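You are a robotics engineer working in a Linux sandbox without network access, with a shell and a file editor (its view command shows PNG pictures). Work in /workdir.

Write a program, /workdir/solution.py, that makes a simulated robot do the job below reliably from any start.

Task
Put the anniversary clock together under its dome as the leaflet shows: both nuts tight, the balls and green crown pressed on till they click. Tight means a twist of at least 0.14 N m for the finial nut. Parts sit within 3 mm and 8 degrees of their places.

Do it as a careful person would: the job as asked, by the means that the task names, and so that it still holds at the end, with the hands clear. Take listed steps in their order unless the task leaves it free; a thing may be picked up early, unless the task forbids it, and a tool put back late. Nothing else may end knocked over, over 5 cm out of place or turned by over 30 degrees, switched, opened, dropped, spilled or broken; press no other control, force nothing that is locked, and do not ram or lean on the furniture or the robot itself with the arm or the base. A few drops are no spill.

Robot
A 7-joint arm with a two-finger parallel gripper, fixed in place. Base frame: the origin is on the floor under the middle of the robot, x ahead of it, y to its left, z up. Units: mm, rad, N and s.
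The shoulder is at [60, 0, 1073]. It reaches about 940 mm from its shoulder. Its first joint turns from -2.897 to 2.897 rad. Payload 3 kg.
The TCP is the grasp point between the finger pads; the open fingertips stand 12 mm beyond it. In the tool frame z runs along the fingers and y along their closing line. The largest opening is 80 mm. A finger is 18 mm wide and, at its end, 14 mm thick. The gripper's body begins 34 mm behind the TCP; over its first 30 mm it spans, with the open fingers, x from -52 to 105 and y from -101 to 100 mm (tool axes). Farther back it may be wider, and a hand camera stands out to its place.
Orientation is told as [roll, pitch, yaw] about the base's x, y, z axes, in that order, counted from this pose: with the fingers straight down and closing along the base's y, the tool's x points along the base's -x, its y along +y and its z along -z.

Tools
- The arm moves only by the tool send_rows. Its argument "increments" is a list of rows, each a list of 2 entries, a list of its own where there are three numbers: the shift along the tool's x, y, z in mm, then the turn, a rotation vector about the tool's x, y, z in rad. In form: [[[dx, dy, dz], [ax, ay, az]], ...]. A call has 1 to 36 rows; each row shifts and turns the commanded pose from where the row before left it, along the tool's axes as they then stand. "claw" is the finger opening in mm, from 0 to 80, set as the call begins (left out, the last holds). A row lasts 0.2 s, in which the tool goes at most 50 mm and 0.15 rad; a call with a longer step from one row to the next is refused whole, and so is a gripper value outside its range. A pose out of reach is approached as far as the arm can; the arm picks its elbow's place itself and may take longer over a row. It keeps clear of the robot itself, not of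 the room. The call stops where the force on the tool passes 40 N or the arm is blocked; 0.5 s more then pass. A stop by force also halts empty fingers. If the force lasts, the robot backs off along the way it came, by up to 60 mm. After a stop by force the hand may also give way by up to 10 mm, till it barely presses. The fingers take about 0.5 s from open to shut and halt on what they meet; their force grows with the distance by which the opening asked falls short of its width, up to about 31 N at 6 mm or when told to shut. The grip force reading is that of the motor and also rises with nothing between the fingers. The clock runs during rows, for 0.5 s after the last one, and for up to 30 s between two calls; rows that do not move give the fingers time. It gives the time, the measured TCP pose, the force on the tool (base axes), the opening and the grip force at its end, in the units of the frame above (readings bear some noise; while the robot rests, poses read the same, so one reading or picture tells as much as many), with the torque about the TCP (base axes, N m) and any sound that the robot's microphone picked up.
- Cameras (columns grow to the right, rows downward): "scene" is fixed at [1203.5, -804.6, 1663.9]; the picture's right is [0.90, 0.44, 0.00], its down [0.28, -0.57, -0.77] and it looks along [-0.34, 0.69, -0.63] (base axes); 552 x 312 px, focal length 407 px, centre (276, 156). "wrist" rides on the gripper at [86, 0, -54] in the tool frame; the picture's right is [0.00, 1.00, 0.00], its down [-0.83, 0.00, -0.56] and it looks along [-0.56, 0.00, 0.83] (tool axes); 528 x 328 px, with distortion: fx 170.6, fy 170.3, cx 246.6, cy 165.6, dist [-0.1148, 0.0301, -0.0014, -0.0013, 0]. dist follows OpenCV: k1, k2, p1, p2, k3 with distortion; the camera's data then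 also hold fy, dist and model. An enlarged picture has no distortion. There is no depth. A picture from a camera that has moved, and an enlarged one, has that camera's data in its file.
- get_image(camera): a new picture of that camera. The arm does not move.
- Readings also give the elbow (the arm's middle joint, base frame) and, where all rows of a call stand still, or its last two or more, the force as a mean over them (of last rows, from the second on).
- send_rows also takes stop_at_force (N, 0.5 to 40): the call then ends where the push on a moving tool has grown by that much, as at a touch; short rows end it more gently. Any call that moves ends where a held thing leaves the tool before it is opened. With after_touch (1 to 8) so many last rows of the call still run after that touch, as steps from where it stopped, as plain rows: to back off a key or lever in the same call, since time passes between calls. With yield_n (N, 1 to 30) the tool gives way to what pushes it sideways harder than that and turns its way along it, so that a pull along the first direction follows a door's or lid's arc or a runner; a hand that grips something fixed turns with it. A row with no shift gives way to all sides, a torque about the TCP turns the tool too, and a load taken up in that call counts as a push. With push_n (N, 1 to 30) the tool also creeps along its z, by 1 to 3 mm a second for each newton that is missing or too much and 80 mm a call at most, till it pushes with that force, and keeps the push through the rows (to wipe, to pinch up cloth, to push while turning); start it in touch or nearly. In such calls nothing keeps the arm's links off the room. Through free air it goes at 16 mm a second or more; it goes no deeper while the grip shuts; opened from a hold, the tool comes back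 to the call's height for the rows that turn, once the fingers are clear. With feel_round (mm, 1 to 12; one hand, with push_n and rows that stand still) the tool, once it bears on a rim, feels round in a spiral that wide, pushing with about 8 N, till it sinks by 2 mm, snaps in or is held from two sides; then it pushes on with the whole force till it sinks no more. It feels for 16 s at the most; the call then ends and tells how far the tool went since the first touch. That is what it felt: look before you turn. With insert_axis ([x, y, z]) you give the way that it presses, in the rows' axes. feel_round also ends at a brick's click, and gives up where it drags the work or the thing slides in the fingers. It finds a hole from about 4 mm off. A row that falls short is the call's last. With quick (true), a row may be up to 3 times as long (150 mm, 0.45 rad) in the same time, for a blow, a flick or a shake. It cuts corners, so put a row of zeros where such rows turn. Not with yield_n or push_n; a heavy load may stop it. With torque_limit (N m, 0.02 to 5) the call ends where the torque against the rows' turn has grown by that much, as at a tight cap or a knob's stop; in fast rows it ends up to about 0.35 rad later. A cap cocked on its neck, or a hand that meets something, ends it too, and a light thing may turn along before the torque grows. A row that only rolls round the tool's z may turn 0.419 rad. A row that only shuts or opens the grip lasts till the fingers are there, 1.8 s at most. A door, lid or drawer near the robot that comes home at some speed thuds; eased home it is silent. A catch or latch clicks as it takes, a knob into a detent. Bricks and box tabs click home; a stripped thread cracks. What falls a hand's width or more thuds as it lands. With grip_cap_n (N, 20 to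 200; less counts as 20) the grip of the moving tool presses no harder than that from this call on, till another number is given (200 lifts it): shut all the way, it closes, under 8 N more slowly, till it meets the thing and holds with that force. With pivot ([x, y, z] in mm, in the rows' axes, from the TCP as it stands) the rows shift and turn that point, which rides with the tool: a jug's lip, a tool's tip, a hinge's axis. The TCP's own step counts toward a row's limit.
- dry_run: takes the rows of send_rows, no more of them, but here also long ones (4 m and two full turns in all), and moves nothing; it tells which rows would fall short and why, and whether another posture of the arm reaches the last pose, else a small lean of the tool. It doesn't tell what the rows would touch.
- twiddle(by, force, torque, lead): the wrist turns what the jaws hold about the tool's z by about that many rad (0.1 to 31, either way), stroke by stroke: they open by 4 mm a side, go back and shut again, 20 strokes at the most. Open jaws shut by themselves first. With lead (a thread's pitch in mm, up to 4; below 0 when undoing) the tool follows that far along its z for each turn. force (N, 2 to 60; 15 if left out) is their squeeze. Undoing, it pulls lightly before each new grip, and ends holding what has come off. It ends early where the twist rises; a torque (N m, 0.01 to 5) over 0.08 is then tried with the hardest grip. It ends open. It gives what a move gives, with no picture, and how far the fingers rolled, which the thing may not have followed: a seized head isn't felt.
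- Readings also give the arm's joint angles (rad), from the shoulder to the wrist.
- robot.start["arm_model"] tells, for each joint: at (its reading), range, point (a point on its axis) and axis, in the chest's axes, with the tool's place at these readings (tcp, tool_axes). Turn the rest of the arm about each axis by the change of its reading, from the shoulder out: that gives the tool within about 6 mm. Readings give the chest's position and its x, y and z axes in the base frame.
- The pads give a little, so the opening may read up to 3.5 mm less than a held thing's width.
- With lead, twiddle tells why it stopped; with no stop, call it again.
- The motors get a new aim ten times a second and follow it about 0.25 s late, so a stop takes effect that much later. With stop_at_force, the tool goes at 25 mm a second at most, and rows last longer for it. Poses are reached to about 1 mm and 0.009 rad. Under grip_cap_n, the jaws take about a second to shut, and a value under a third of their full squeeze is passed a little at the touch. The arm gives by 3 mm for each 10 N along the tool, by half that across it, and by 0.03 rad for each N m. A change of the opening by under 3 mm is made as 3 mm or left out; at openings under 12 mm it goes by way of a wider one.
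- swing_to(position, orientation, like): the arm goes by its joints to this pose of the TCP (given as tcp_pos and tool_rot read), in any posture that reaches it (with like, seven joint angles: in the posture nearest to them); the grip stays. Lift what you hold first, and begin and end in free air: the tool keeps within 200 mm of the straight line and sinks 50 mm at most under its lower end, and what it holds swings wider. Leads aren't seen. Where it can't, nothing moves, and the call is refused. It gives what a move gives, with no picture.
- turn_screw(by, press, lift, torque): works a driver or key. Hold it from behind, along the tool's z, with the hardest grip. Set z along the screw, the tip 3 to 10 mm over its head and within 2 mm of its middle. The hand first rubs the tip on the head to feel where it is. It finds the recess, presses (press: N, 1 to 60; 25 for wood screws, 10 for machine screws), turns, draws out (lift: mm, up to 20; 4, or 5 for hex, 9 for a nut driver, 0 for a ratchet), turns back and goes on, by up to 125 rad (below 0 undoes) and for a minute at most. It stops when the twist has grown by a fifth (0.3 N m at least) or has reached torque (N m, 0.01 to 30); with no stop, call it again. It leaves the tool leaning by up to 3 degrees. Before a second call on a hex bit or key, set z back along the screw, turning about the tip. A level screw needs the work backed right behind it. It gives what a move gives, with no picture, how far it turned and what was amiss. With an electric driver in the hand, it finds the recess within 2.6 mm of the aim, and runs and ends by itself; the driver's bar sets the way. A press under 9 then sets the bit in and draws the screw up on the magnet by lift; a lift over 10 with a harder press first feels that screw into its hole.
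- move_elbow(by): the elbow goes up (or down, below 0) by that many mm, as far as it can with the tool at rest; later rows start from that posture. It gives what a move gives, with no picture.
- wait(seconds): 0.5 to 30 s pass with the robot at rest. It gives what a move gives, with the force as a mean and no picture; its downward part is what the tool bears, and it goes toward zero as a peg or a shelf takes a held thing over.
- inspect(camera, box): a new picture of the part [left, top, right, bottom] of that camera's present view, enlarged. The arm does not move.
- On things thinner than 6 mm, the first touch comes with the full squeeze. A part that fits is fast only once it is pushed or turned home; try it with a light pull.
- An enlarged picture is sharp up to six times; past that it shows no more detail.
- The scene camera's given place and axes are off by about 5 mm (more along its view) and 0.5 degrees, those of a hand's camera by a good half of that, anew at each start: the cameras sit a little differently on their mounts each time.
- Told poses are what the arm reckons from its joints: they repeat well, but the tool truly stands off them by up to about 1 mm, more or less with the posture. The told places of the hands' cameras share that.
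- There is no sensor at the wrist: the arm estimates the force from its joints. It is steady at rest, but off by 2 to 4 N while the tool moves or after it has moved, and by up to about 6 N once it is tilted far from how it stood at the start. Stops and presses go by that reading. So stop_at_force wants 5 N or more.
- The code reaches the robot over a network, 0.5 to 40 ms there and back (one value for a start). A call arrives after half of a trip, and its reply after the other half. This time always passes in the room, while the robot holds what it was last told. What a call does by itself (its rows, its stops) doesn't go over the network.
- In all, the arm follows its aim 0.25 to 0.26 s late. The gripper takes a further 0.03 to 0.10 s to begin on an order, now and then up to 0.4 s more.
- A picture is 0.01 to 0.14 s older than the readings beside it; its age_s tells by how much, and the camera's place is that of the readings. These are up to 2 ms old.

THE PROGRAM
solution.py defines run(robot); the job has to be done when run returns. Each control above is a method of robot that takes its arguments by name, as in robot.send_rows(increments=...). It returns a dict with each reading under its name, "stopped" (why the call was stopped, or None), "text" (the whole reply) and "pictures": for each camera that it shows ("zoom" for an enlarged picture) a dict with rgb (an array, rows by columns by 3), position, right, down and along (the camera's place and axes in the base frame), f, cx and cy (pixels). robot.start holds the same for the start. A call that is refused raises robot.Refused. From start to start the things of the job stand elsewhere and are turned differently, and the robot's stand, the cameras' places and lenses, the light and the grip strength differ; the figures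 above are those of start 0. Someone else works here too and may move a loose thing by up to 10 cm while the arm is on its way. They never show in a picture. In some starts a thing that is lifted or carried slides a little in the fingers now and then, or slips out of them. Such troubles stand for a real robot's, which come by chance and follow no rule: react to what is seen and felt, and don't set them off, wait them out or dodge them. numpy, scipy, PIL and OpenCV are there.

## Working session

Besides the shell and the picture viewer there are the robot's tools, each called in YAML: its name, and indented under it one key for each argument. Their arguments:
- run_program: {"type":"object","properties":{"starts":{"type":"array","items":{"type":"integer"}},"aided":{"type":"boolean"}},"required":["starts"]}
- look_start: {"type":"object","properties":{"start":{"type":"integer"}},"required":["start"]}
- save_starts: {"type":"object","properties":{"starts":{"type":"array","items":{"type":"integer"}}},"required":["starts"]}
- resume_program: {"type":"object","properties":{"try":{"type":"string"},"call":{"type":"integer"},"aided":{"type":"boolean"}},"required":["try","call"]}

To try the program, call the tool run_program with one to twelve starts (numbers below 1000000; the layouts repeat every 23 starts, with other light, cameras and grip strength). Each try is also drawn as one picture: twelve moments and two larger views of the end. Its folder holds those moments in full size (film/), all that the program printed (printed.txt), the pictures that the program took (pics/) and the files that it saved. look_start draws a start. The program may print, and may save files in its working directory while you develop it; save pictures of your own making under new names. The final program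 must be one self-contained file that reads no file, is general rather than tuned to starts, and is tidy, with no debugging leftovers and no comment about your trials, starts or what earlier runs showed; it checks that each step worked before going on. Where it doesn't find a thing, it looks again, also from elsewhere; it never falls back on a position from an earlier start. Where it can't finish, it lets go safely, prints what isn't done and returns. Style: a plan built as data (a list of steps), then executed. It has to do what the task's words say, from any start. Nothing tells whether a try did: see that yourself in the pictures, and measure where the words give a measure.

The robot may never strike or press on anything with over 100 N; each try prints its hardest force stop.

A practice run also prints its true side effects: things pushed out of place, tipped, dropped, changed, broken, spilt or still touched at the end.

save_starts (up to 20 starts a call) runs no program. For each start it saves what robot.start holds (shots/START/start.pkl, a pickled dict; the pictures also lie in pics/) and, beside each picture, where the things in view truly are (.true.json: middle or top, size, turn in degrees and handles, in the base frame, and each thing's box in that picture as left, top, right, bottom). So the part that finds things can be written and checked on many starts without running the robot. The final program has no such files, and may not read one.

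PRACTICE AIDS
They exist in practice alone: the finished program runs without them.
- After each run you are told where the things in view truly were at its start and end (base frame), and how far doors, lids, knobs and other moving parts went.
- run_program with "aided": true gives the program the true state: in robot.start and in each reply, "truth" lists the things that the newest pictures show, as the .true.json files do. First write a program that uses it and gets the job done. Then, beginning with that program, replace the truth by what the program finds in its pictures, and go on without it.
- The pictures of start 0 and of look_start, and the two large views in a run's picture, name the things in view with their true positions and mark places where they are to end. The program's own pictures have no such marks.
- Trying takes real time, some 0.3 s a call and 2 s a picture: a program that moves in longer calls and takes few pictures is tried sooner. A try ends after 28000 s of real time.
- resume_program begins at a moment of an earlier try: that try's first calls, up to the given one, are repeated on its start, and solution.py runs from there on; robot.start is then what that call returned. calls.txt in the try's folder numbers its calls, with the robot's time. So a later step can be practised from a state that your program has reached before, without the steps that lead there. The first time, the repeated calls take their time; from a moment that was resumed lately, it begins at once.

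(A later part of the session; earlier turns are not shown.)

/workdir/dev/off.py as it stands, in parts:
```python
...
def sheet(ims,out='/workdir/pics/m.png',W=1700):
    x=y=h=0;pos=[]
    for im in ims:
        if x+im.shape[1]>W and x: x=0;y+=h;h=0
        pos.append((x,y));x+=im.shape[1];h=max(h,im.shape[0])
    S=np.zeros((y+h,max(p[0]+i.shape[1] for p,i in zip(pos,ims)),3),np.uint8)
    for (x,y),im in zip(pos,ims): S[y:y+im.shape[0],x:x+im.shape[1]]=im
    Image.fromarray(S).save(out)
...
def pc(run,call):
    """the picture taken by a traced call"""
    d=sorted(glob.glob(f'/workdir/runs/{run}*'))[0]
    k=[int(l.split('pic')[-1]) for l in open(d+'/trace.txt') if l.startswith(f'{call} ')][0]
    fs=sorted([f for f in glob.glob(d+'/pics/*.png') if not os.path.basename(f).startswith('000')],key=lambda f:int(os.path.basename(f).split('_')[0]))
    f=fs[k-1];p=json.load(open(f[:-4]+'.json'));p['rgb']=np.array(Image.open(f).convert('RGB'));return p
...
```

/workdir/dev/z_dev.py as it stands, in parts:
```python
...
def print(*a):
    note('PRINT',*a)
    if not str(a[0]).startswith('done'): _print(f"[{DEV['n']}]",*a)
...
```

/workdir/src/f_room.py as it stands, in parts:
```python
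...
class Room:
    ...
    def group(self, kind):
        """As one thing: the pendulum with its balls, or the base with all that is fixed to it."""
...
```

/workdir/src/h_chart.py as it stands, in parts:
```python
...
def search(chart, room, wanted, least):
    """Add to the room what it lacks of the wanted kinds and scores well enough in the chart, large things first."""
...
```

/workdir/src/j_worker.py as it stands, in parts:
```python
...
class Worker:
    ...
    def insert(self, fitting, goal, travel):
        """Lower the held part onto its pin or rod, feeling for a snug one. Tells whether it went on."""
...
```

View /workdir/pics/m.png

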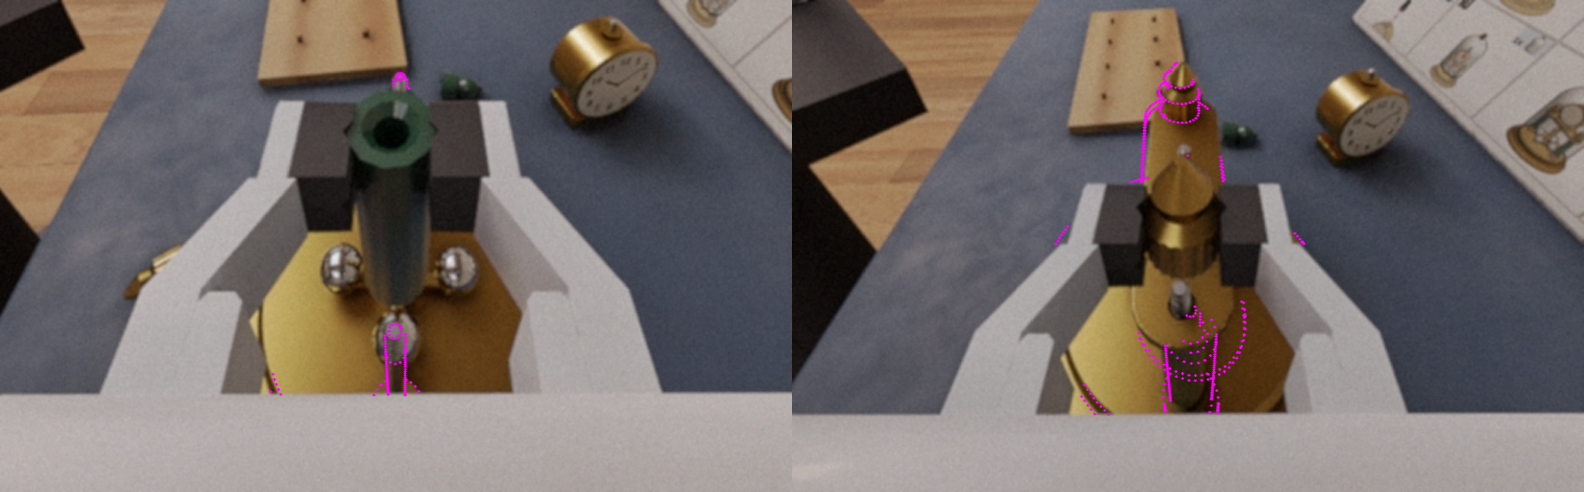

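```bash
cd /workdir && ls runs/041_start6/pics | head -3; ls runs/041_start6/pics | wc -l; ls runs/041_start6/pics | tail -2; sed -n 60,120p dev/off.py; sed -n 575,600p runs/041_start6/trace.txt | cut -c1-220
```

```text
000_scene.json
000_scene.png
000_wrist.json
1750
999_wrist.json
999_wrist.png
M0=dict(mx=0,my=0,mz=0,ma=0,mb=0,mc=0);MS=dict(mx=3,my=3,mz=3,ma=.006,mb=.006,mc=.006)
def hough(views,pose,rr,zz,k=4):
    out=np.zeros((len(zz),len(rr)));ring=circle(1,90)
    for v in views:
        F=v.edge_field(0.7)
        for i,z in enumerate(zz):
            P=np.concatenate([ring[None]*rr[:,None,None],np.full((len(rr),90,1),z)],2).reshape(-1,3)
            Wd=np.tile(np.c_[-ring[:,1],ring[:,0],np.zeros(90)],(len(rr),1))
            px,n=v.across(carry(pose,P),Wd@pose[:3,:3].T)
            s=(sample(F,px)*np.c_[n[:,0]**2-n[:,1]**2,2*n[:,0]*n[:,1]]).sum(1)*v.shows(px)
            out[i]+=np.maximum(s,0).reshape(len(rr),90).mean(1)
    return out
def side(view,pose,rmax,z0,z1,k=12,grid=5):
    """picture resampled on the plane through the lathe axis that faces the eye"""
    ax=pose[:3,2];e=unit(np.cross(ax,view.eye-pose[:3,3]))
    r,z=np.meshgrid(np.arange(-rmax,rmax,1/k),np.arange(z1,z0,-1/k))
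    im=sample(view.rgb,view.project(pose[:3,3]+r[...,None]*e+z[...,None]*ax)).copy()
    im=(255*(im/255.)**.7).astype(np.uint8)
    for g in np.arange(-200,300,grid):
        if -rmax<=g<rmax: im[::4,int(round((g+rmax)*k))]=(0,255,255)
        if z0<g<=z1: im[int(round((z1-g)*k)),::4]=(0,255,255);cv2.putText(im,str(g),(0,int((z1-g)*k)),0,.35,(255,255,0))
    return im
def load(run): return pickle.load(open(glob.glob(f'/workdir/runs/{run}/log.pkl')[0],'rb'))
class Fake: pass
def truth_pose(t,shape):
    R=Rotation.from_euler('ZY',[t['yaw'],t['tilt']],degrees=True).as_matrix()
    return frame(np.array(t['centre'])-R@shape.middle,R)
def fake_camera(D):
    r=Fake();r.start=D['start'];arm=Arm(r);cam=Camera(r,arm)
    cam.mounts+=[inverse(d['T'])@View(d).told for d in D['log'] if 'wide' in d['tag']]
    for d in D['log']:
        if d['tag']=='finger':
            v=View(d)
            for side,f in FINGER_LINES.items():
                pose=cam.tool_in(v)@frame(Y*side*d['g']/2)
                if v.shows(v.project(carry(pose,f.middle))): cam.finger_sightings.append((View(d),f,pose))
    return cam
exec(open('/workdir/dev/aid.py').read())
import re
def pc(run,call):
    """the picture taken by a traced call"""
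    d=sorted(glob.glob(f'/workdir/runs/{run}*'))[0]
    k=[int(l.split('pic')[-1]) for l in open(d+'/trace.txt') if l.startswith(f'{call} ')][0]
    fs=sorted([f for f in glob.glob(d+'/pics/*.png') if not os.path.basename(f).startswith('000')],key=lambda f:int(os.path.basename(f).split('_')[0]))
    f=fs[k-1];p=json.load(open(f[:-4]+'.json'));p['rgb']=np.array(Image.open(f).convert('RGB'));return p
def show(run,calls,W=1600,k=1):
    ims=[]
    for n in calls:
        im=cv2.resize(pc(run,n)['rgb'],None,fx=k,fy=k,interpolation=cv2.INTER_AREA);cv2.putText(im,str(n),(4,16),0,.6,(255,0,255),2);ims.append(im)
    sheet(ims,W=W)
KINDS={k.name:k for k in NAMES.values()}
def looks(run):
    return pickle.load(open(sorted(glob.glob(f'/workdir/runs/{run}*'))[0]+'/looks.pkl','rb'))
def view_of(run,L):
    v=View(pc(run,L['call']));v.pose=L['pose'];v.screens=[(eval(n),p) for n,p in L['screens']];return v
def true_of(L):
    k=KINDS[L['kind']];name=[n for n,x in NAMES.items() if x is k][0];m=carry(L['prior'],k.shape.middle)
    c=[t for t in L['truth'] if t['name']==name]
    return min(c,key=lambda t:np.linalg.norm(np.array(t['centre'])-m)) if c else None
def state(run,call):
    """a Worker restored from a saved state (no robot)"""
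394 swing_to {} -> 576.4 [381.8, 555.2, 984.4] [-0.002, -0.003, -0.593] F[-0.1, -1.5, 1.5] w29.8 []
395 inspect {'camera': 'wrist', 'box': [142, 72, 353, 203]} ->    F w pic134
   # update base 2 True [0.71, 0.72] [417.34, 530.34, 739.08] ERR [0.3, -0.7, -1.4] tilt 0/0 yaw 110/-70.0
396 swing_to {} -> 579.3 [117.6, 423.2, 881.1] [0.002, -0.004, -0.148] F[0.5, -1.2, 1.4] w29.8 []
397 inspect {'camera': 'wrist', 'box': [196, 116, 300, 181]} ->    F w pic135
398 inspect {'camera': 'wrist', 'box': [229, 128, 317, 182]} ->    F w pic136
399 swing_to {} -> 584.4 [125.5, 421.7, 881.4] [-0.002, -0.002, 2.995] F[0.8, -1.1, 1.2] w29.8 []
400 inspect {'camera': 'wrist', 'box': [196, 116, 300, 180]} ->    F w pic137
401 inspect {'camera': 'wrist', 'box': [173, 88, 261, 143]} ->    F w pic138
   # update pillar 2 True [0.72, 0.85] [122.23, 422.81, 738.74] ERR [0.2, -0.2, -1.3] tilt 0/0 yaw 0/143.0
   # update crown 2 True [0.72, 0.7] [148.6, 443.37, 748.45] ERR [0.3, -0.5, -1.5] tilt 97/97 yaw -129/51.0
   # move pillar 0.4s ('cost', 0.14, 'slide', 0, 'open', 30, 30, 'take z', [0.0, 0.0, -1.0], 'put z', [0.0, 0.0, -1.0], 'in tool', [0.0, 0.0, 56.5])
402 send_rows {'increments': 2, 'claw': 30.0} -> 586.1 [125.5, 421.7, 881.5] [-0.002, -0.002, 2.995] F[0.7, -1.0, 1.2] w29.8 []
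403 swing_to {} -> 587.1 [121.9, 422.6, 865.3] [0.0, -0.002, 2.881] F[0.1, -0.8, 1.5] w29.8 []
404 inspect {'camera': 'wrist', 'box': [192, 118, 304, 187]} ->    F w pic139
405 inspect {'camera': 'wrist', 'box': [165, 92, 253, 146]} ->    F w pic140
   # update pillar 1 True [0.82] [122.1, 422.46, 738.95] ERR [0.1, -0.5, -1.0] tilt 0/0 yaw 0/143.0
   # update crown 1 True [0.68] [148.66, 443.22, 748.44] ERR [0.3, -0.7, -1.5] tilt 97/97 yaw -129/51.0
406 send_rows {'increments': 3} -> 588.4 [122.5, 422.7, 820.2] [0.0, -0.002, 2.883] F[0.1, 0.2, 1.1] w29.8 []
407 send_rows {'increments': 9, 'stop_at_force': 8.0} -> 590.8 [121.6, 422.9, 795.6] [0.0, -0.002, 2.883] F[0.7, -1.6, 0.3] w29.8 []
408 send_rows {'increments': 2, 'claw': 0.0} -> 591.9 [121.3, 422.1, 795.6] [0.0, -0.002, 2.883] F[0.4, -1.6, 1.0] w14.8 []
409 send_rows {'increments': 5} -> 593.4 [121.6, 421.9, 845.7] [0.0, -0.002, 2.883] F[-0.2, -2.1, 0.4] w14.8 []
410 inspect {'camera': 'wrist', 'box': [146, 145, 352, 273]} ->    F w pic141
   # held pillar [0.9] in tool [0.3, 0.25, 56.36] [0.0, -0.0, -1.0] ERR [0.3, -1.2, -0.8] tilt 0/0 yaw 0/143.0
   # move pillar 0.0s ('cost', 0.09, 'slide', 0, 'open', 15.7, 30, 'take z', [-0.0, 0.0, -1.0], 'put z', [0.01, -0.0, -1.0], 'in tool', [0.3, 0.2, 56.4])
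411 swing_to {} -> 594.5 [122.0, 422.0, 894.6] [0.0, -0.002, 2.883] F[-0.5, -0.9, 1.2] w14.8 []
```

```bash
cd /workdir && cat > /tmp/v.py <<'E'
import sys;sys.path.insert(0,'/workdir/dev')
from off import *
ims=[pc('041_start6',n)['rgb'] for n in (614,616,619,621)]
ims+=[np.array(Image.open(f'/workdir/runs/041_start6/film/{n}.png').convert('RGB')) for n in ('00_0s','09_1088s')]
sheet(ims)
E
OMP_NUM_THREADS=1 python3 /tmp/v.py; grep -n "move " runs/041_start6/trace.txt | head -12 | cut -c1-200; cat src/d_arm.py
```

```text
91:   # move pendulum 0.1s ('cost', 0.18, 'slide', 0, 'open', 29, 29, 'take z', [0.0, 0.0, -1.0], 'put z', [0.0, 0.0, -1.0], 'in tool', [0.0, 0.0, 51.5])
104:   # move pendulum 0.0s ('cost', 0.09, 'slide', 0, 'open', 14.7, 29, 'take z', [0.0, 0.0, -1.0], 'put z', [0.0, 0.0, -1.0], 'in tool', [0.0, 0.2, 51.2])
132:   # move ball 1.3s ('cost', 0.44, 'slide', 0, 'open', 33, 33, 'take z', [-0.09, 0.15, -0.98], 'put z', [-0.16, -0.06, -0.99], 'in tool', [1.4, -0.0, 15.7])
133:   # move ball 1.9s ('cost', 0.34, 'slide', 0, 'open', 33, 33, 'take z', [-0.12, -0.12, -0.98], 'put z', [-0.16, -0.06, -0.99], 'in tool', [-1.4, 0.0, 15.7])
134:   # move ball 1.4s ('cost', 0.39, 'slide', 0, 'open', 33, 33, 'take z', [-0.09, -0.15, -0.98], 'put z', [-0.16, -0.06, -0.99], 'in tool', [-1.4, -0.0, 15.7])
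135:   # move ball 2.0s ('cost', 2.36, 'slide', 0, 'open', 33, 33, 'take z', [-0.12, -0.12, -0.98], 'put z', [-0.16, -0.06, -0.99], 'in tool', [1.4, -0.0, 15.7])
142:   # move ball 1.7s ('cost', 0.34, 'slide', 0, 'open', 33, 33, 'take z', [-0.12, -0.12, -0.98], 'put z', [-0.16, -0.06, -0.99], 'in tool', [-1.4, 0.0, 15.7])
153:   # move ball 0.1s ('cost', 0.14, 'slide', 0, 'open', 19.0, 33, 'take z', [-0.13, -0.13, -0.98], 'put z', [-0.17, -0.06, -0.98], 'in tool', [-2.5, -0.1, 16.9])
195:   # move ball 0.9s ('cost', 0.43, 'slide', 0, 'open', 33, 33, 'take z', [0.12, 0.12, -0.98], 'put z', [0.15, 0.06, -0.99], 'in tool', [1.4, -0.0, 15.7])
196:   # move ball 1.5s ('cost', 0.44, 'slide', 0, 'open', 33, 33, 'take z', [-0.09, -0.15, -0.98], 'put z', [0.15, 0.06, -0.99], 'in tool', [-1.4, -0.0, 15.7])
197:   # move ball 1.8s ('cost', 2.53, 'slide', 0, 'open', 33, 33, 'take z', [-0.12, -0.12, -0.98], 'put z', [0.15, 0.06, -0.99], 'in tool', [-1.4, 0.0, 15.7])
205:   # move ball 1.0s ('cost', 0.44, 'slide', 0, 'open', 33, 33, 'take z', [0.09, 0.15, -0.98], 'put z', [0.15, 0.06, -0.99], 'in tool', [-1.4, -0.0, 15.7])


# ---------------------------------------------------------------------------
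# The arm: its joints, and moving it along paths of tool poses
# ---------------------------------------------------------------------------

class Trouble(Exception):
    """A step did not go as it should."""


class NoWay(Trouble):
    """The arm can't get where it was to go."""


class Joints:
    """The arm's model: where the tool is for some joint angles, and the other way round."""

    MARGIN = 0.07
    STRETCHED = 0.6

    def __init__(self, start):
        model = start["arm_model"]
        chest = frame(start["chest position"], np.array(start["chest axes"]).T)
        self.zero = np.array(model["at"])
        self.points = carry(chest, model["point"])
        self.axes = unit(np.array(model["axis"]) @ chest[:3, :3].T)
        self.tool = chest @ frame(model["tcp"], Rotation.from_matrix(np.array(model["tool_axes"]).T).as_matrix())
        self.low, self.high = (np.array(model["range"]) + (self.MARGIN, -self.MARGIN)).T
        self.low[3] = self.STRETCHED
        self.shoulder = self.points[1]

    def forward(self, angles):
        """Tool poses, and each joint's point and axis, for rows of joint angles."""
        angles = np.atleast_2d(angles)
        pose = np.tile(np.eye(4), (len(angles), 1, 1))
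        points, axes = [], []
        for point, axis, angle in zip(self.points, self.axes, (angles - self.zero).T):
            points.append(pose[:, :3, :3] @ point + pose[:, :3, 3])
            axes.append(pose[:, :3, :3] @ axis)
            cross = np.cross(np.eye(3), axis)
            link = np.tile(np.eye(4), (len(angles), 1, 1))
            link[:, :3, :3] += np.sin(angle)[:, None, None] * cross + (1 - np.cos(angle))[:, None, None] * (cross @ cross)
            link[:, :3, 3] = point - link[:, :3, :3] @ point
            pose = pose @ link
        return pose @ self.tool, np.stack(points, 1), np.stack(axes, 1)

    def first_guess(self, poses):
        """Elbow-up angles that point the arm at each pose and turn the hand its way."""
        wrist = poses[:, :3, 3] - 200 * poses[:, :3, 2] - self.shoulder
        angles = np.tile([0.0, 0.3, 0.0, 1.9, 0.0, 0.94, 0.0], (len(poses), 1))
        angles[:, 0] = np.arctan2(wrist[:, 1], wrist[:, 0])
        left = Rotation.from_matrix(self.forward(angles)[0][:, :3, :3].transpose(0, 2, 1) @ poses[:, :3, :3]).as_quat()
        middle = (self.low[6] + self.high[6]) / 2
        angles[:, 6] = (2 * np.arctan2(left[:, 2], left[:, 3]) - middle + np.pi) % (2 * np.pi) - np.pi + middle
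        return angles

    def solve(self, poses, near=None):
        """Joint angles for each pose, and whether they reach it. Without near, the elbow is kept up."""
        poses = np.reshape(poses, (-1, 4, 4))
        angles = self.first_guess(poses) if near is None else np.array(np.broadcast_to(near, (len(poses), 7)), float)
        ease = np.array([1, 1, 0.1 if near is None else 0.5, 1, 1, 1, 1])
        for _ in range(40):
            angles = np.clip(angles, self.low, self.high)
            reached, points, axes = self.forward(angles)
            miss = np.c_[(poses[:, :3, 3] - reached[:, :3, 3]) / 300,
                         Rotation.from_matrix(poses[:, :3, :3] @ reached[:, :3, :3].transpose(0, 2, 1)).as_rotvec()]
            if np.abs(miss).max() < 2e-4:
                break
            slopes = np.concatenate([np.cross(axes, reached[:, None, :3, 3] - points) / 300, axes], 2) * ease[:, None]
            step = (slopes @ np.linalg.solve(slopes.transpose(0, 2, 1) @ slopes + 4e-4 * np.eye(6), miss[..., None]))
            step = step[..., 0] * ease
            angles = angles + step / np.maximum(np.abs(step).max(1, keepdims=True) / 0.35, 1)
        return np.clip(angles, self.low, self.high), (np.abs(miss).max(1) < 2e-3) & (np.abs(angles[:, 2]) < 0.9)

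    def links(self, angles):
        """Points along the forearm, its housing beside the wrist, and the wrist, each standing for a ball of LINK_RADIUS."""
        poses, points, axes = self.forward(angles)
        elbow, wrist = points[:, 3], points[:, 5]
        return np.stack([elbow + (wrist - elbow) * share for share in np.linspace(0, 1, 8)]
                        + [elbow + (wrist - elbow) * share + axes[:, 5] * out for share, out in ((0.6, 40), (0.8, 55), (1, 72))]
                        + [poses[:, :3, 3] - 207 * poses[:, :3, 2]], 1)


LINK_RADIUS = 70.0
LEVERS = np.array([800, 800, 600, 550, 250, 250, 120])


def joint_line(start, end, stride=12.0):
    """Postures from one to another, without the first, between which the hand goes about a stride."""
    return np.linspace(start, end, int(np.linalg.norm((end - start) * LEVERS) / stride) + 2)[1:]


def between(start, end, stride=20.0):
    """Poses along the straight way from one pose to another, without the first."""
    shift, turn = end[:3, 3] - start[:3, 3], turn_between(start, end)
    count = max(1, int(np.ceil(max(np.linalg.norm(shift) / stride, np.linalg.norm(turn) / (0.003 * stride)))))
    return [shifted(turned(start, turn * k / count), shift * k / count) for k in range(1, count + 1)]


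class Arm:
    """Sends the robot's calls and keeps its newest readings."""

    def __init__(self, robot):
        self.robot = robot
        self.joints = Joints(robot.start)
        self.clicks = 0
        self.take(robot.start)
        self.aim = self.pose

    def take(self, reply):
        self.reply = reply
        self.pose = frame(reply["tcp_pos"], Rotation.from_euler("xyz", reply["tool_rot"]).as_matrix() @ HAND_DOWN)
        self.angles = np.array(reply["joint angles"])
        self.opening = reply["grip_width"]
        self.force = np.array(reply.get("mean force", reply["force"]), float)
        self.clicks += "snap" in str(reply.get("heard"))
        return reply

    def call(self, tool, **arguments):
        """Use a control that leaves the arm's aim wherever the tool ends."""
        reply = self.take(getattr(self.robot, tool)(**arguments))
        self.aim = self.pose
        return reply

    def follow(self, poses, stride=45.0, rest=0, **options):
        """Move through the poses. Tells whether it came to the last one without a stop."""
        steps = []
        for pose in poses:
            steps += between(steps[-1] if steps else self.aim, pose, stride)
        steps += [steps[-1] if steps else self.aim] * rest
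        while steps:
            batch, steps = steps[:36], steps[36:]
            moves = [inverse(before) @ after for before, after in zip([self.aim] + batch, batch)]
            rows = [[move[:3, 3].tolist(), Rotation.from_matrix(move[:3, :3]).as_rotvec().tolist()] for move in moves]
            self.take(self.robot.send_rows(increments=rows, **options))
            self.aim = batch[-1]
            if self.reply["stopped"] or "out of reach" in self.reply["text"]:
                self.aim = self.pose
                return False
        return True

    def swing(self, pose, angles):
        """Go to the pose by the joints, ending in the given posture. Tells whether it came there."""
        orientation = Rotation.from_matrix(pose[:3, :3] @ HAND_DOWN).as_euler("xyz")
        try:
            self.call("swing_to", position=pose[:3, 3].tolist(), orientation=orientation.tolist(), like=angles.tolist())
        except self.robot.Refused:
            return self.follow([*self.joints.forward(joint_line(self.angles, angles))[0][:-1], pose], stop_at_force=15)
        if self.reply["stopped"]:
            return False
        self.aim = pose
        return True

    def trimmed(self, goal, here, point=np.zeros(3)):
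        """The goal, shifted so as to make up for what a point of the tool now misses its place in another pose by."""
        miss = carry(here, point) - carry(self.pose, point)
        return shifted(goal, np.clip(miss, -2, 2))

    def feel(self):
        """Push lightly straight down, feeling round till what is held sinks as far as it goes."""
        self.call("send_rows", increments=[[[0, 0, 0], [0, 0, 0]]] * 5, push_n=8, feel_round=4,
                  insert_axis=(-self.pose[2, :3]).tolist())

    def grip(self, opening, **options):
        self.follow([], rest=2, claw=float(np.clip(opening, 0, 80)), **options)
```

View /workdir/pics/m.png

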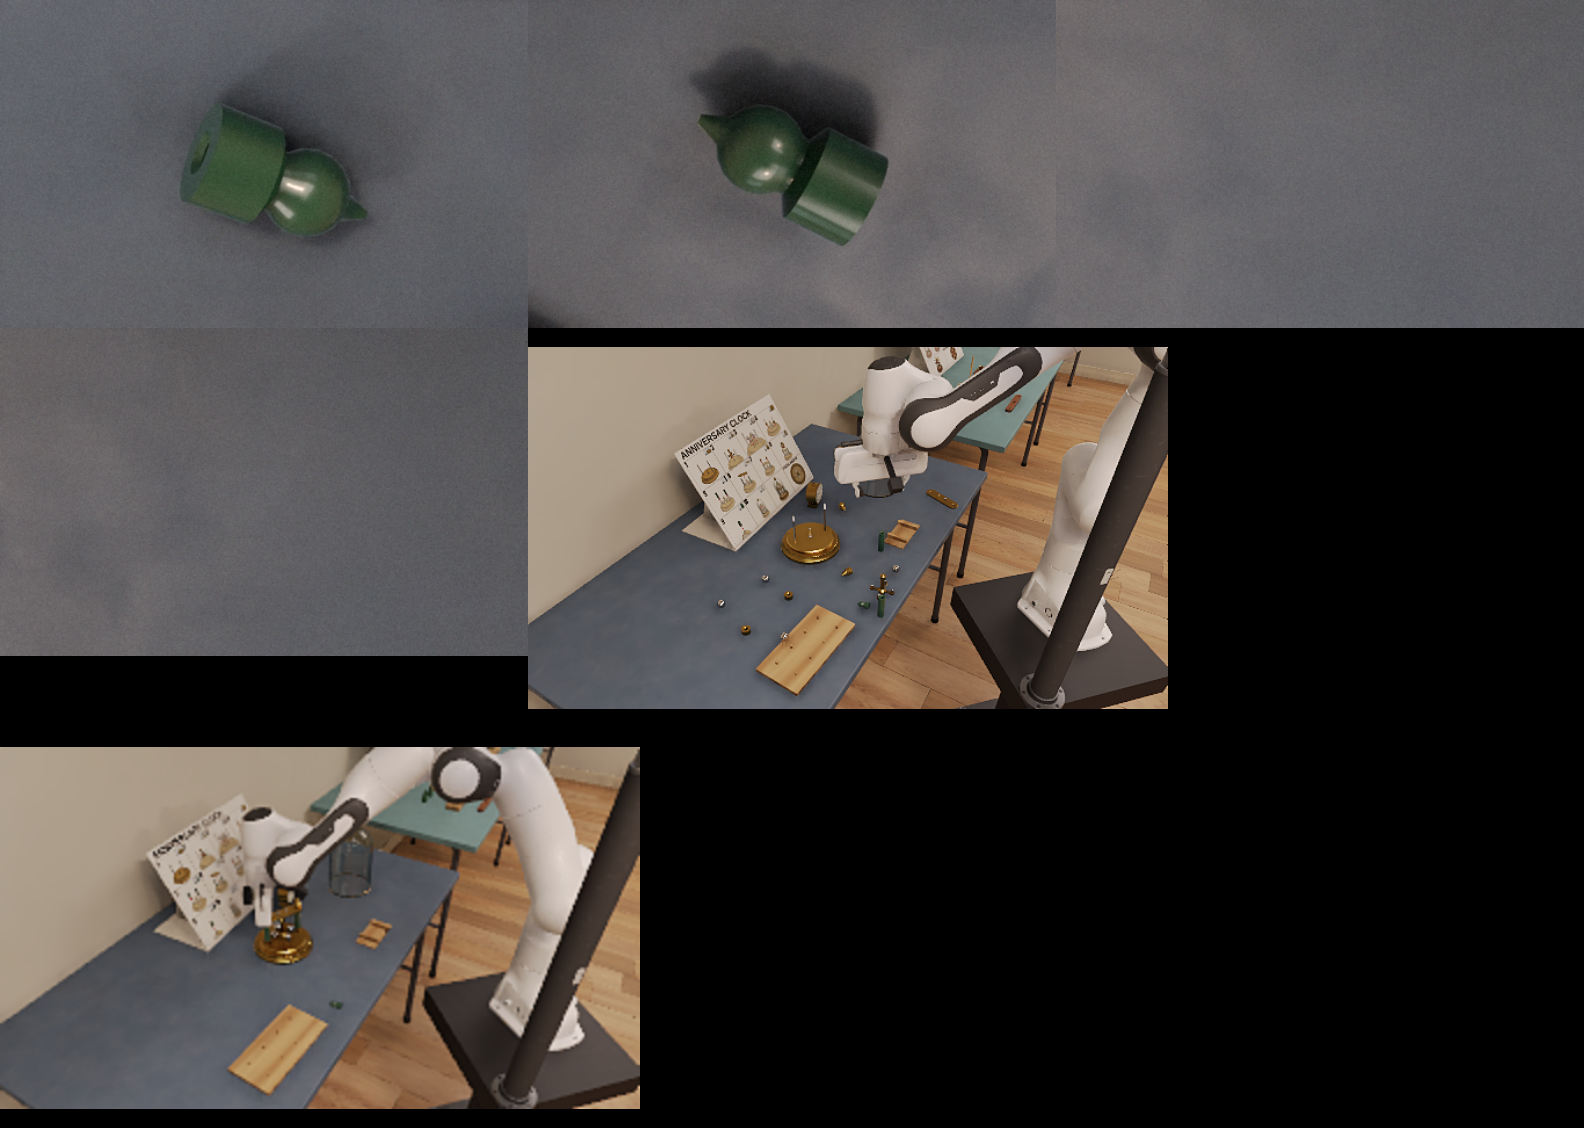

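```bash
cd /workdir && sed -n 612,622p runs/041_start6/calls.txt | cut -c1-300; for r in runs/03[4-9]* runs/04*; do python3 - "$r" <<'E'
import sys,re
r=sys.argv[1]
try: L=open(r+'/trace.txt').read().split('\n')
except: sys.exit()
for i,l in enumerate(L):
    if 'PRINT' in l and 'not where it was' in l:
        # last good and first bad update
        kind=re.search(r'the (\w+) is not',l).group(1)
        ups=[(j,x) for j,x in enumerate(L[:i]) if f'# update {kind}' in x]
        bad=[u for u in ups[-3:] if 'False' in u[1]]
        if not bad: continue
        j=bad[0][0]
        calls=[x for x in L[max(0,j-7):j] if re.match(r'\d',x) and 'inspect' not in x]
        print(r[5:],kind,'|',re.sub(r'.*ERR','ERR',bad[0][1])[:60],'| views',bad[0][1].split()[3],'|',[re.sub(r' \{.*\} ->','',c)[:48] for c in calls[-2:]])
E
done
```

```text
612 1149.5 s swing_to
613 1150.3 s swing_to
614 1150.3 s inspect
615 1155.3 s swing_to
616 1155.3 s inspect
617 1157.7 s send_rows
618 1160.0 s swing_to
619 1160.0 s inspect
620 1161.1 s swing_to
621 1161.1 s inspect
622 1166.1 s swing_to
034_start20 nut | ERR [11.8, 55.4, -0.5] tilt 90/90 yaw -74/13.0 | views 2 | ['653 swing_to 1008.2 [651.4, 339.3, 883.0] [0.002', '654 swing_to 1009.2 [650.8, 339.7, 842.9] [0.004']
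034_start20 base | ERR [11.7, -11.6, -1.5] tilt 0/0 yaw 150/150.0 | views 1 | ['778 send_rows 1156.6 [476.7, 374.5, 865.7] [0.20', '779 send_rows 1158.1 [477.7, 372.9, 903.3] [-0.1']
034_start20 base | ERR [-0.3, -0.3, -1.4] tilt 0/0 yaw 151/151.0 | views 1 | ['922 send_rows 1469.7 [504.4, 355.3, 933.1] [0.09', '923 send_rows 1471.2 [504.0, 354.9, 971.8] [0.11']
034_start20 crown | ERR [7.9, -6.2, -9.1] tilt 97/90 yaw 89/176.0 | views 2 | ['962 swing_to 1516.5 [73.0, 592.9, 843.9] [-0.002', '964 swing_to 1521.4 [72.6, 602.8, 844.4] [-0.002']
034_start20 crown | ERR [7.9, -6.2, -9.1] tilt 97/90 yaw 89/176.0 | views 2 | ['962 swing_to 1516.5 [73.0, 592.9, 843.9] [-0.002', '964 swing_to 1521.4 [72.6, 602.8, 844.4] [-0.002']
034_start20 base | ERR [-0.9, -0.3, -1.5] tilt 0/0 yaw 151/151.0 | views 2 | ['1016 swing_to 1560.5 [461.4, 325.4, 1043.8] [-0.', '1018 swing_to 1566.2 [548.4, 395.5, 1043.9] [0.0']
034_start20 base | ERR [-0.9, -0.3, -1.5] tilt 0/0 yaw 151/151.0 | views 2 | ['1016 swing_to 1560.5 [461.4, 325.4, 1043.8] [-0.', '1018 swing_to 1566.2 [548.4, 395.5, 1043.9] [0.0']
034_start20 crown | ERR [1.5, 9.6, -1.3] tilt 0/90 yaw 0/176.0 | views 2 | ['992 swing_to 1543.8 [66.1, 609.4, 851.3] [-0.002', '994 swing_to 1548.8 [66.6, 618.3, 851.6] [-0.002']
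034_start8 movement | ERR [19.9, 0.2, -0.6] tilt 0/0 yaw 180/180.0 | views 2 | ['638 swing_to 1206.7 [599.9, -18.0, 910.4] [0.0, ', '640 swing_to 1211.7 [586.1, 6.0, 910.9] [0.0, -0']
037_start0 pendulum | ERR [-39.8, -85.5, -1.2] tilt 0/0 yaw 2/-5.0 | views 2 | ['132 swing_to 202.1 [687.4, 447.4, 890.7] [0.0, 0', '134 swing_to 208.3 [667.6, 456.2, 890.7] [0.004,']
037_start0 platform | ERR [-1.3, -11.2, -0.9] tilt 0/0 yaw 150/124.0 | views 2 | ['702 swing_to 1095.7 [509.1, 588.7, 887.8] [0.0, ', '704 swing_to 1101.1 [475.4, 612.5, 887.6] [0.002']
037_start1 nut | ERR [-31.4, -73.9, -0.0] tilt 90/90 yaw -176/-90.0 | views 1 | ['462 send_rows 731.1 [390.0, 631.3, 840.4] [0.002', '463 swing_to 733.1 [377.9, 627.4, 804.3] [-0.002']
037_start11 pendulum | ERR [-24.6, 79.0, -1.1] tilt 0/0 yaw 79/80.0 | views 2 | ['46 swing_to 42.8 [389.0, 397.6, 846.2] [0.0, 0.0']
037_start2 pendulum | ERR [3.9, -54.4, -0.5] tilt 0/0 yaw 86/180.0 | views 1 | ['78 send_rows 135.0 [532.3, 59.3, 892.2] [0.003, ', '79 swing_to 136.5 [539.6, 52.0, 860.9] [-0.002, ']
037_start3 foot | ERR [-56.5, -16.3, -1.2] tilt 0/0 yaw 0/-43.0 | views 1 | ['338 send_rows 532.5 [433.2, 699.9, 834.5] [0.002', '339 swing_to 534.8 [384.9, 717.8, 814.6] [0.002,']
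037_start3 platform | ERR [-28.4, 12.8, 4.1] tilt 13/0 yaw 63/64.0 | views 2 | ['532 swing_to 825.1 [574.6, 151.2, 893.4] [0.002,', '535 swing_to 831.1 [553.9, 184.5, 893.0] [0.004,']
038_start10 foot | ERR [-55.6, -53.2, -0.4] tilt 0/0 yaw 0/-169.0 | views 2 | ['340 swing_to 472.7 [405.4, 619.4, 836.4] [0.004,', '342 swing_to 477.6 [392.5, 626.6, 836.4] [0.002,']
038_start13 ball | ERR [-28.3, -50.8, 1.7] tilt 0/0 yaw 0/74.0 | views 1 | ['258 send_rows 330.9 [404.0, -65.0, 832.0] [0.0, ', '259 swing_to 331.7 [395.6, -64.4, 822.0] [-0.004']
038_start13 base | ERR [4.1, -5.8, 0.0] tilt 0/0 yaw -3/179.0 | views 1 | ['764 send_rows 1345.5 [679.4, -285.7, 1014.0] [0.', '765 send_rows 1351.6 [680.4, -283.4, 1232.4] [-0']
038_start15 ball | ERR [303.0, -116.8, -30.2] tilt 0/81 yaw 0/-148.0 | views 2 | ['570 swing_to 763.2 [809.0, 61.5, 919.8] [0.0, -0', '573 swing_to 764.7 [851.9, 30.0, 919.4] [-0.005,']
038_start15 ball | ERR [303.0, -116.8, -30.2] tilt 0/81 yaw 0/-148.0 | views 2 | ['570 swing_to 763.2 [809.0, 61.5, 919.8] [0.0, -0', '573 swing_to 764.7 [851.9, 30.0, 919.4] [-0.005,']
038_start2 pendulum | ERR [-0.2, 0.4, -0.8] tilt 0/0 yaw 123/-87.0 | views 2 | ['427 swing_to 556.0 [604.7, 200.4, 927.2] [0.0, -', '428 swing_to 557.0 [646.5, 215.4, 926.3] [0.004,']
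038_start2 pendulum | ERR [-0.2, 0.4, -0.8] tilt 0/0 yaw 123/-87.0 | views 2 | ['427 swing_to 556.0 [604.7, 200.4, 927.2] [0.0, -', '428 swing_to 557.0 [646.5, 215.4, 926.3] [0.004,']
039_start0 platform | ERR [-16.1, -8.9, -0.4] tilt 0/0 yaw 10/-30.0 | views 2 | ['587 swing_to 857.1 [848.8, -190.5, 875.9] [0.0, ', '589 swing_to 862.1 [887.2, -198.4, 888.4] [0.001']
039_start1 ball | ERR [-230.4, 382.9, -39.3] tilt 0/0 yaw 0/-78.0 | views 1 | ['268 swing_to 335.9 [203.0, 688.5, 931.6] [-0.134', '269 swing_to 339.2 [15.9, 809.3, 920.8] [0.002, ']
039_start1 foot | ERR [12.8, -46.0, -0.7] tilt 0/0 yaw 0/-110.0 | views 2 | ['387 swing_to 488.2 [145.8, 531.1, 876.1] [0.0, 0', '388 swing_to 489.1 [145.9, 531.4, 835.7] [0.0, 0']
039_start2 platform | ERR [-51.3, -1.1, 0.4] tilt 2/0 yaw 96/97.0 | views 2 | ['603 swing_to 813.9 [443.8, 139.6, 888.8] [0.002,', '605 swing_to 818.1 [411.5, 117.4, 889.0] [-0.002']
039_start2 nut | ERR [-13.7, -10.9, 0.3] tilt 90/90 yaw -138/43.0 | views 2 | ['680 swing_to 896.5 [659.2, -21.7, 840.5] [-0.004', '681 swing_to 897.7 [734.5, -24.1, 840.8] [0.0, 0']
040_start1 ball | ERR [-234.5, 381.6, -38.3] tilt 0/2 yaw 0/-79.0 | views 1 | ['301 swing_to 404.9 [202.5, 688.5, 931.9] [-0.134', '302 swing_to 408.2 [15.1, 808.7, 920.1] [-0.003,']
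040_start14 ball | ERR [-59.7, -56.1, 1.1] tilt 0/0 yaw 0/24.0 | views 2 | ['357 swing_to 526.4 [382.2, 178.3, 836.5] [0.0, -', '359 swing_to 530.0 [366.7, 178.8, 838.0] [0.0, 0']
040_start14 base | ERR [0.4, 0.4, -0.5] tilt 0/0 yaw 132/-49.0 | views 1 | ['597 swing_to 856.8 [591.8, 198.4, 984.5] [0.845,', '598 swing_to 858.4 [592.7, 198.1, 949.6] [0.831,']
040_start14 base | ERR [0.4, 0.4, -0.5] tilt 0/0 yaw 132/-49.0 | views 1 | ['597 swing_to 856.8 [591.8, 198.4, 984.5] [0.845,', '598 swing_to 858.4 [592.7, 198.1, 949.6] [0.831,']
040_start14 base | ERR [0.5, -0.1, -0.5] tilt 0/0 yaw 131/-49.0 | views 1 | ['654 swing_to 923.4 [592.5, 196.8, 984.4] [1.305,', '655 swing_to 924.2 [592.4, 197.9, 947.8] [1.276,']
040_start14 base | ERR [0.4, -0.0, -0.5] tilt 0/0 yaw 131/-49.0 | views 1 | ['709 swing_to 987.3 [591.2, 198.6, 984.4] [-2.361', '710 swing_to 988.1 [591.5, 197.6, 948.6] [-3.061']
040_start14 base | ERR [0.5, 0.2, -0.4] tilt 0/0 yaw 131/-49.0 | views 1 | ['766 swing_to 1055.0 [591.9, 197.3, 984.4] [-0.70', '767 swing_to 1055.8 [592.0, 197.5, 948.4] [-1.52']
040_start14 base | ERR [0.4, 0.2, -0.5] tilt 0/0 yaw 131/-49.0 | views 1 | ['823 swing_to 1120.5 [590.9, 197.9, 984.4] [-2.44', '824 swing_to 1121.4 [591.5, 198.1, 948.2] [-2.37']
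040_start14 base | ERR [0.4, 0.1, -0.4] tilt 0/0 yaw 131/-49.0 | views 1 | ['880 swing_to 1184.2 [591.5, 198.1, 984.0] [0.953', '881 swing_to 1185.0 [591.6, 197.8, 949.3] [-1.38']
040_start14 base | ERR [-3.7, 6.9, -9.0] tilt 0/0 yaw 138/-50.0 | views 2 | ['1174 swing_to 1720.9 [484.7, 238.5, 1045.3] [0.0', '1176 swing_to 1726.8 [643.8, 223.5, 1045.2] [0.0']
041_start0 ball | ERR [46.5, 40.8, 0.5] tilt 0/0 yaw 0/-158.0 | views 2 | ['303 swing_to 458.9 [382.1, 496.4, 837.5] [-0.002', '305 swing_to 463.8 [399.0, 494.5, 837.1] [0.0, 0']
041_start14 ball | ERR [-74.9, 64.0, 1.5] tilt 0/0 yaw 0/13.0 | views 2 | ['276 swing_to 391.9 [381.6, 178.3, 837.3] [-0.003', '278 swing_to 395.5 [366.5, 179.1, 838.6] [0.004,']
041_start6 crown | ERR [271.1, 226.5, 729.5] tilt 97/143 yaw -129/62.0 | views 1 | ['617 send_rows 1157.7 [154.2, 456.5, 843.5] [0.0,', '618 swing_to 1160.0 [159.5, 457.9, 823.2] [0.003']
041_start9 crown | ERR [-30.0, -77.1, -0.4] tilt 97/97 yaw 37/94.0 | views 1 | ['43 send_rows 54.3 [635.4, 503.9, 844.7] [0.0, 0.', '44 swing_to 60.5 [632.9, 506.3, 824.7] [-0.002, ']
```

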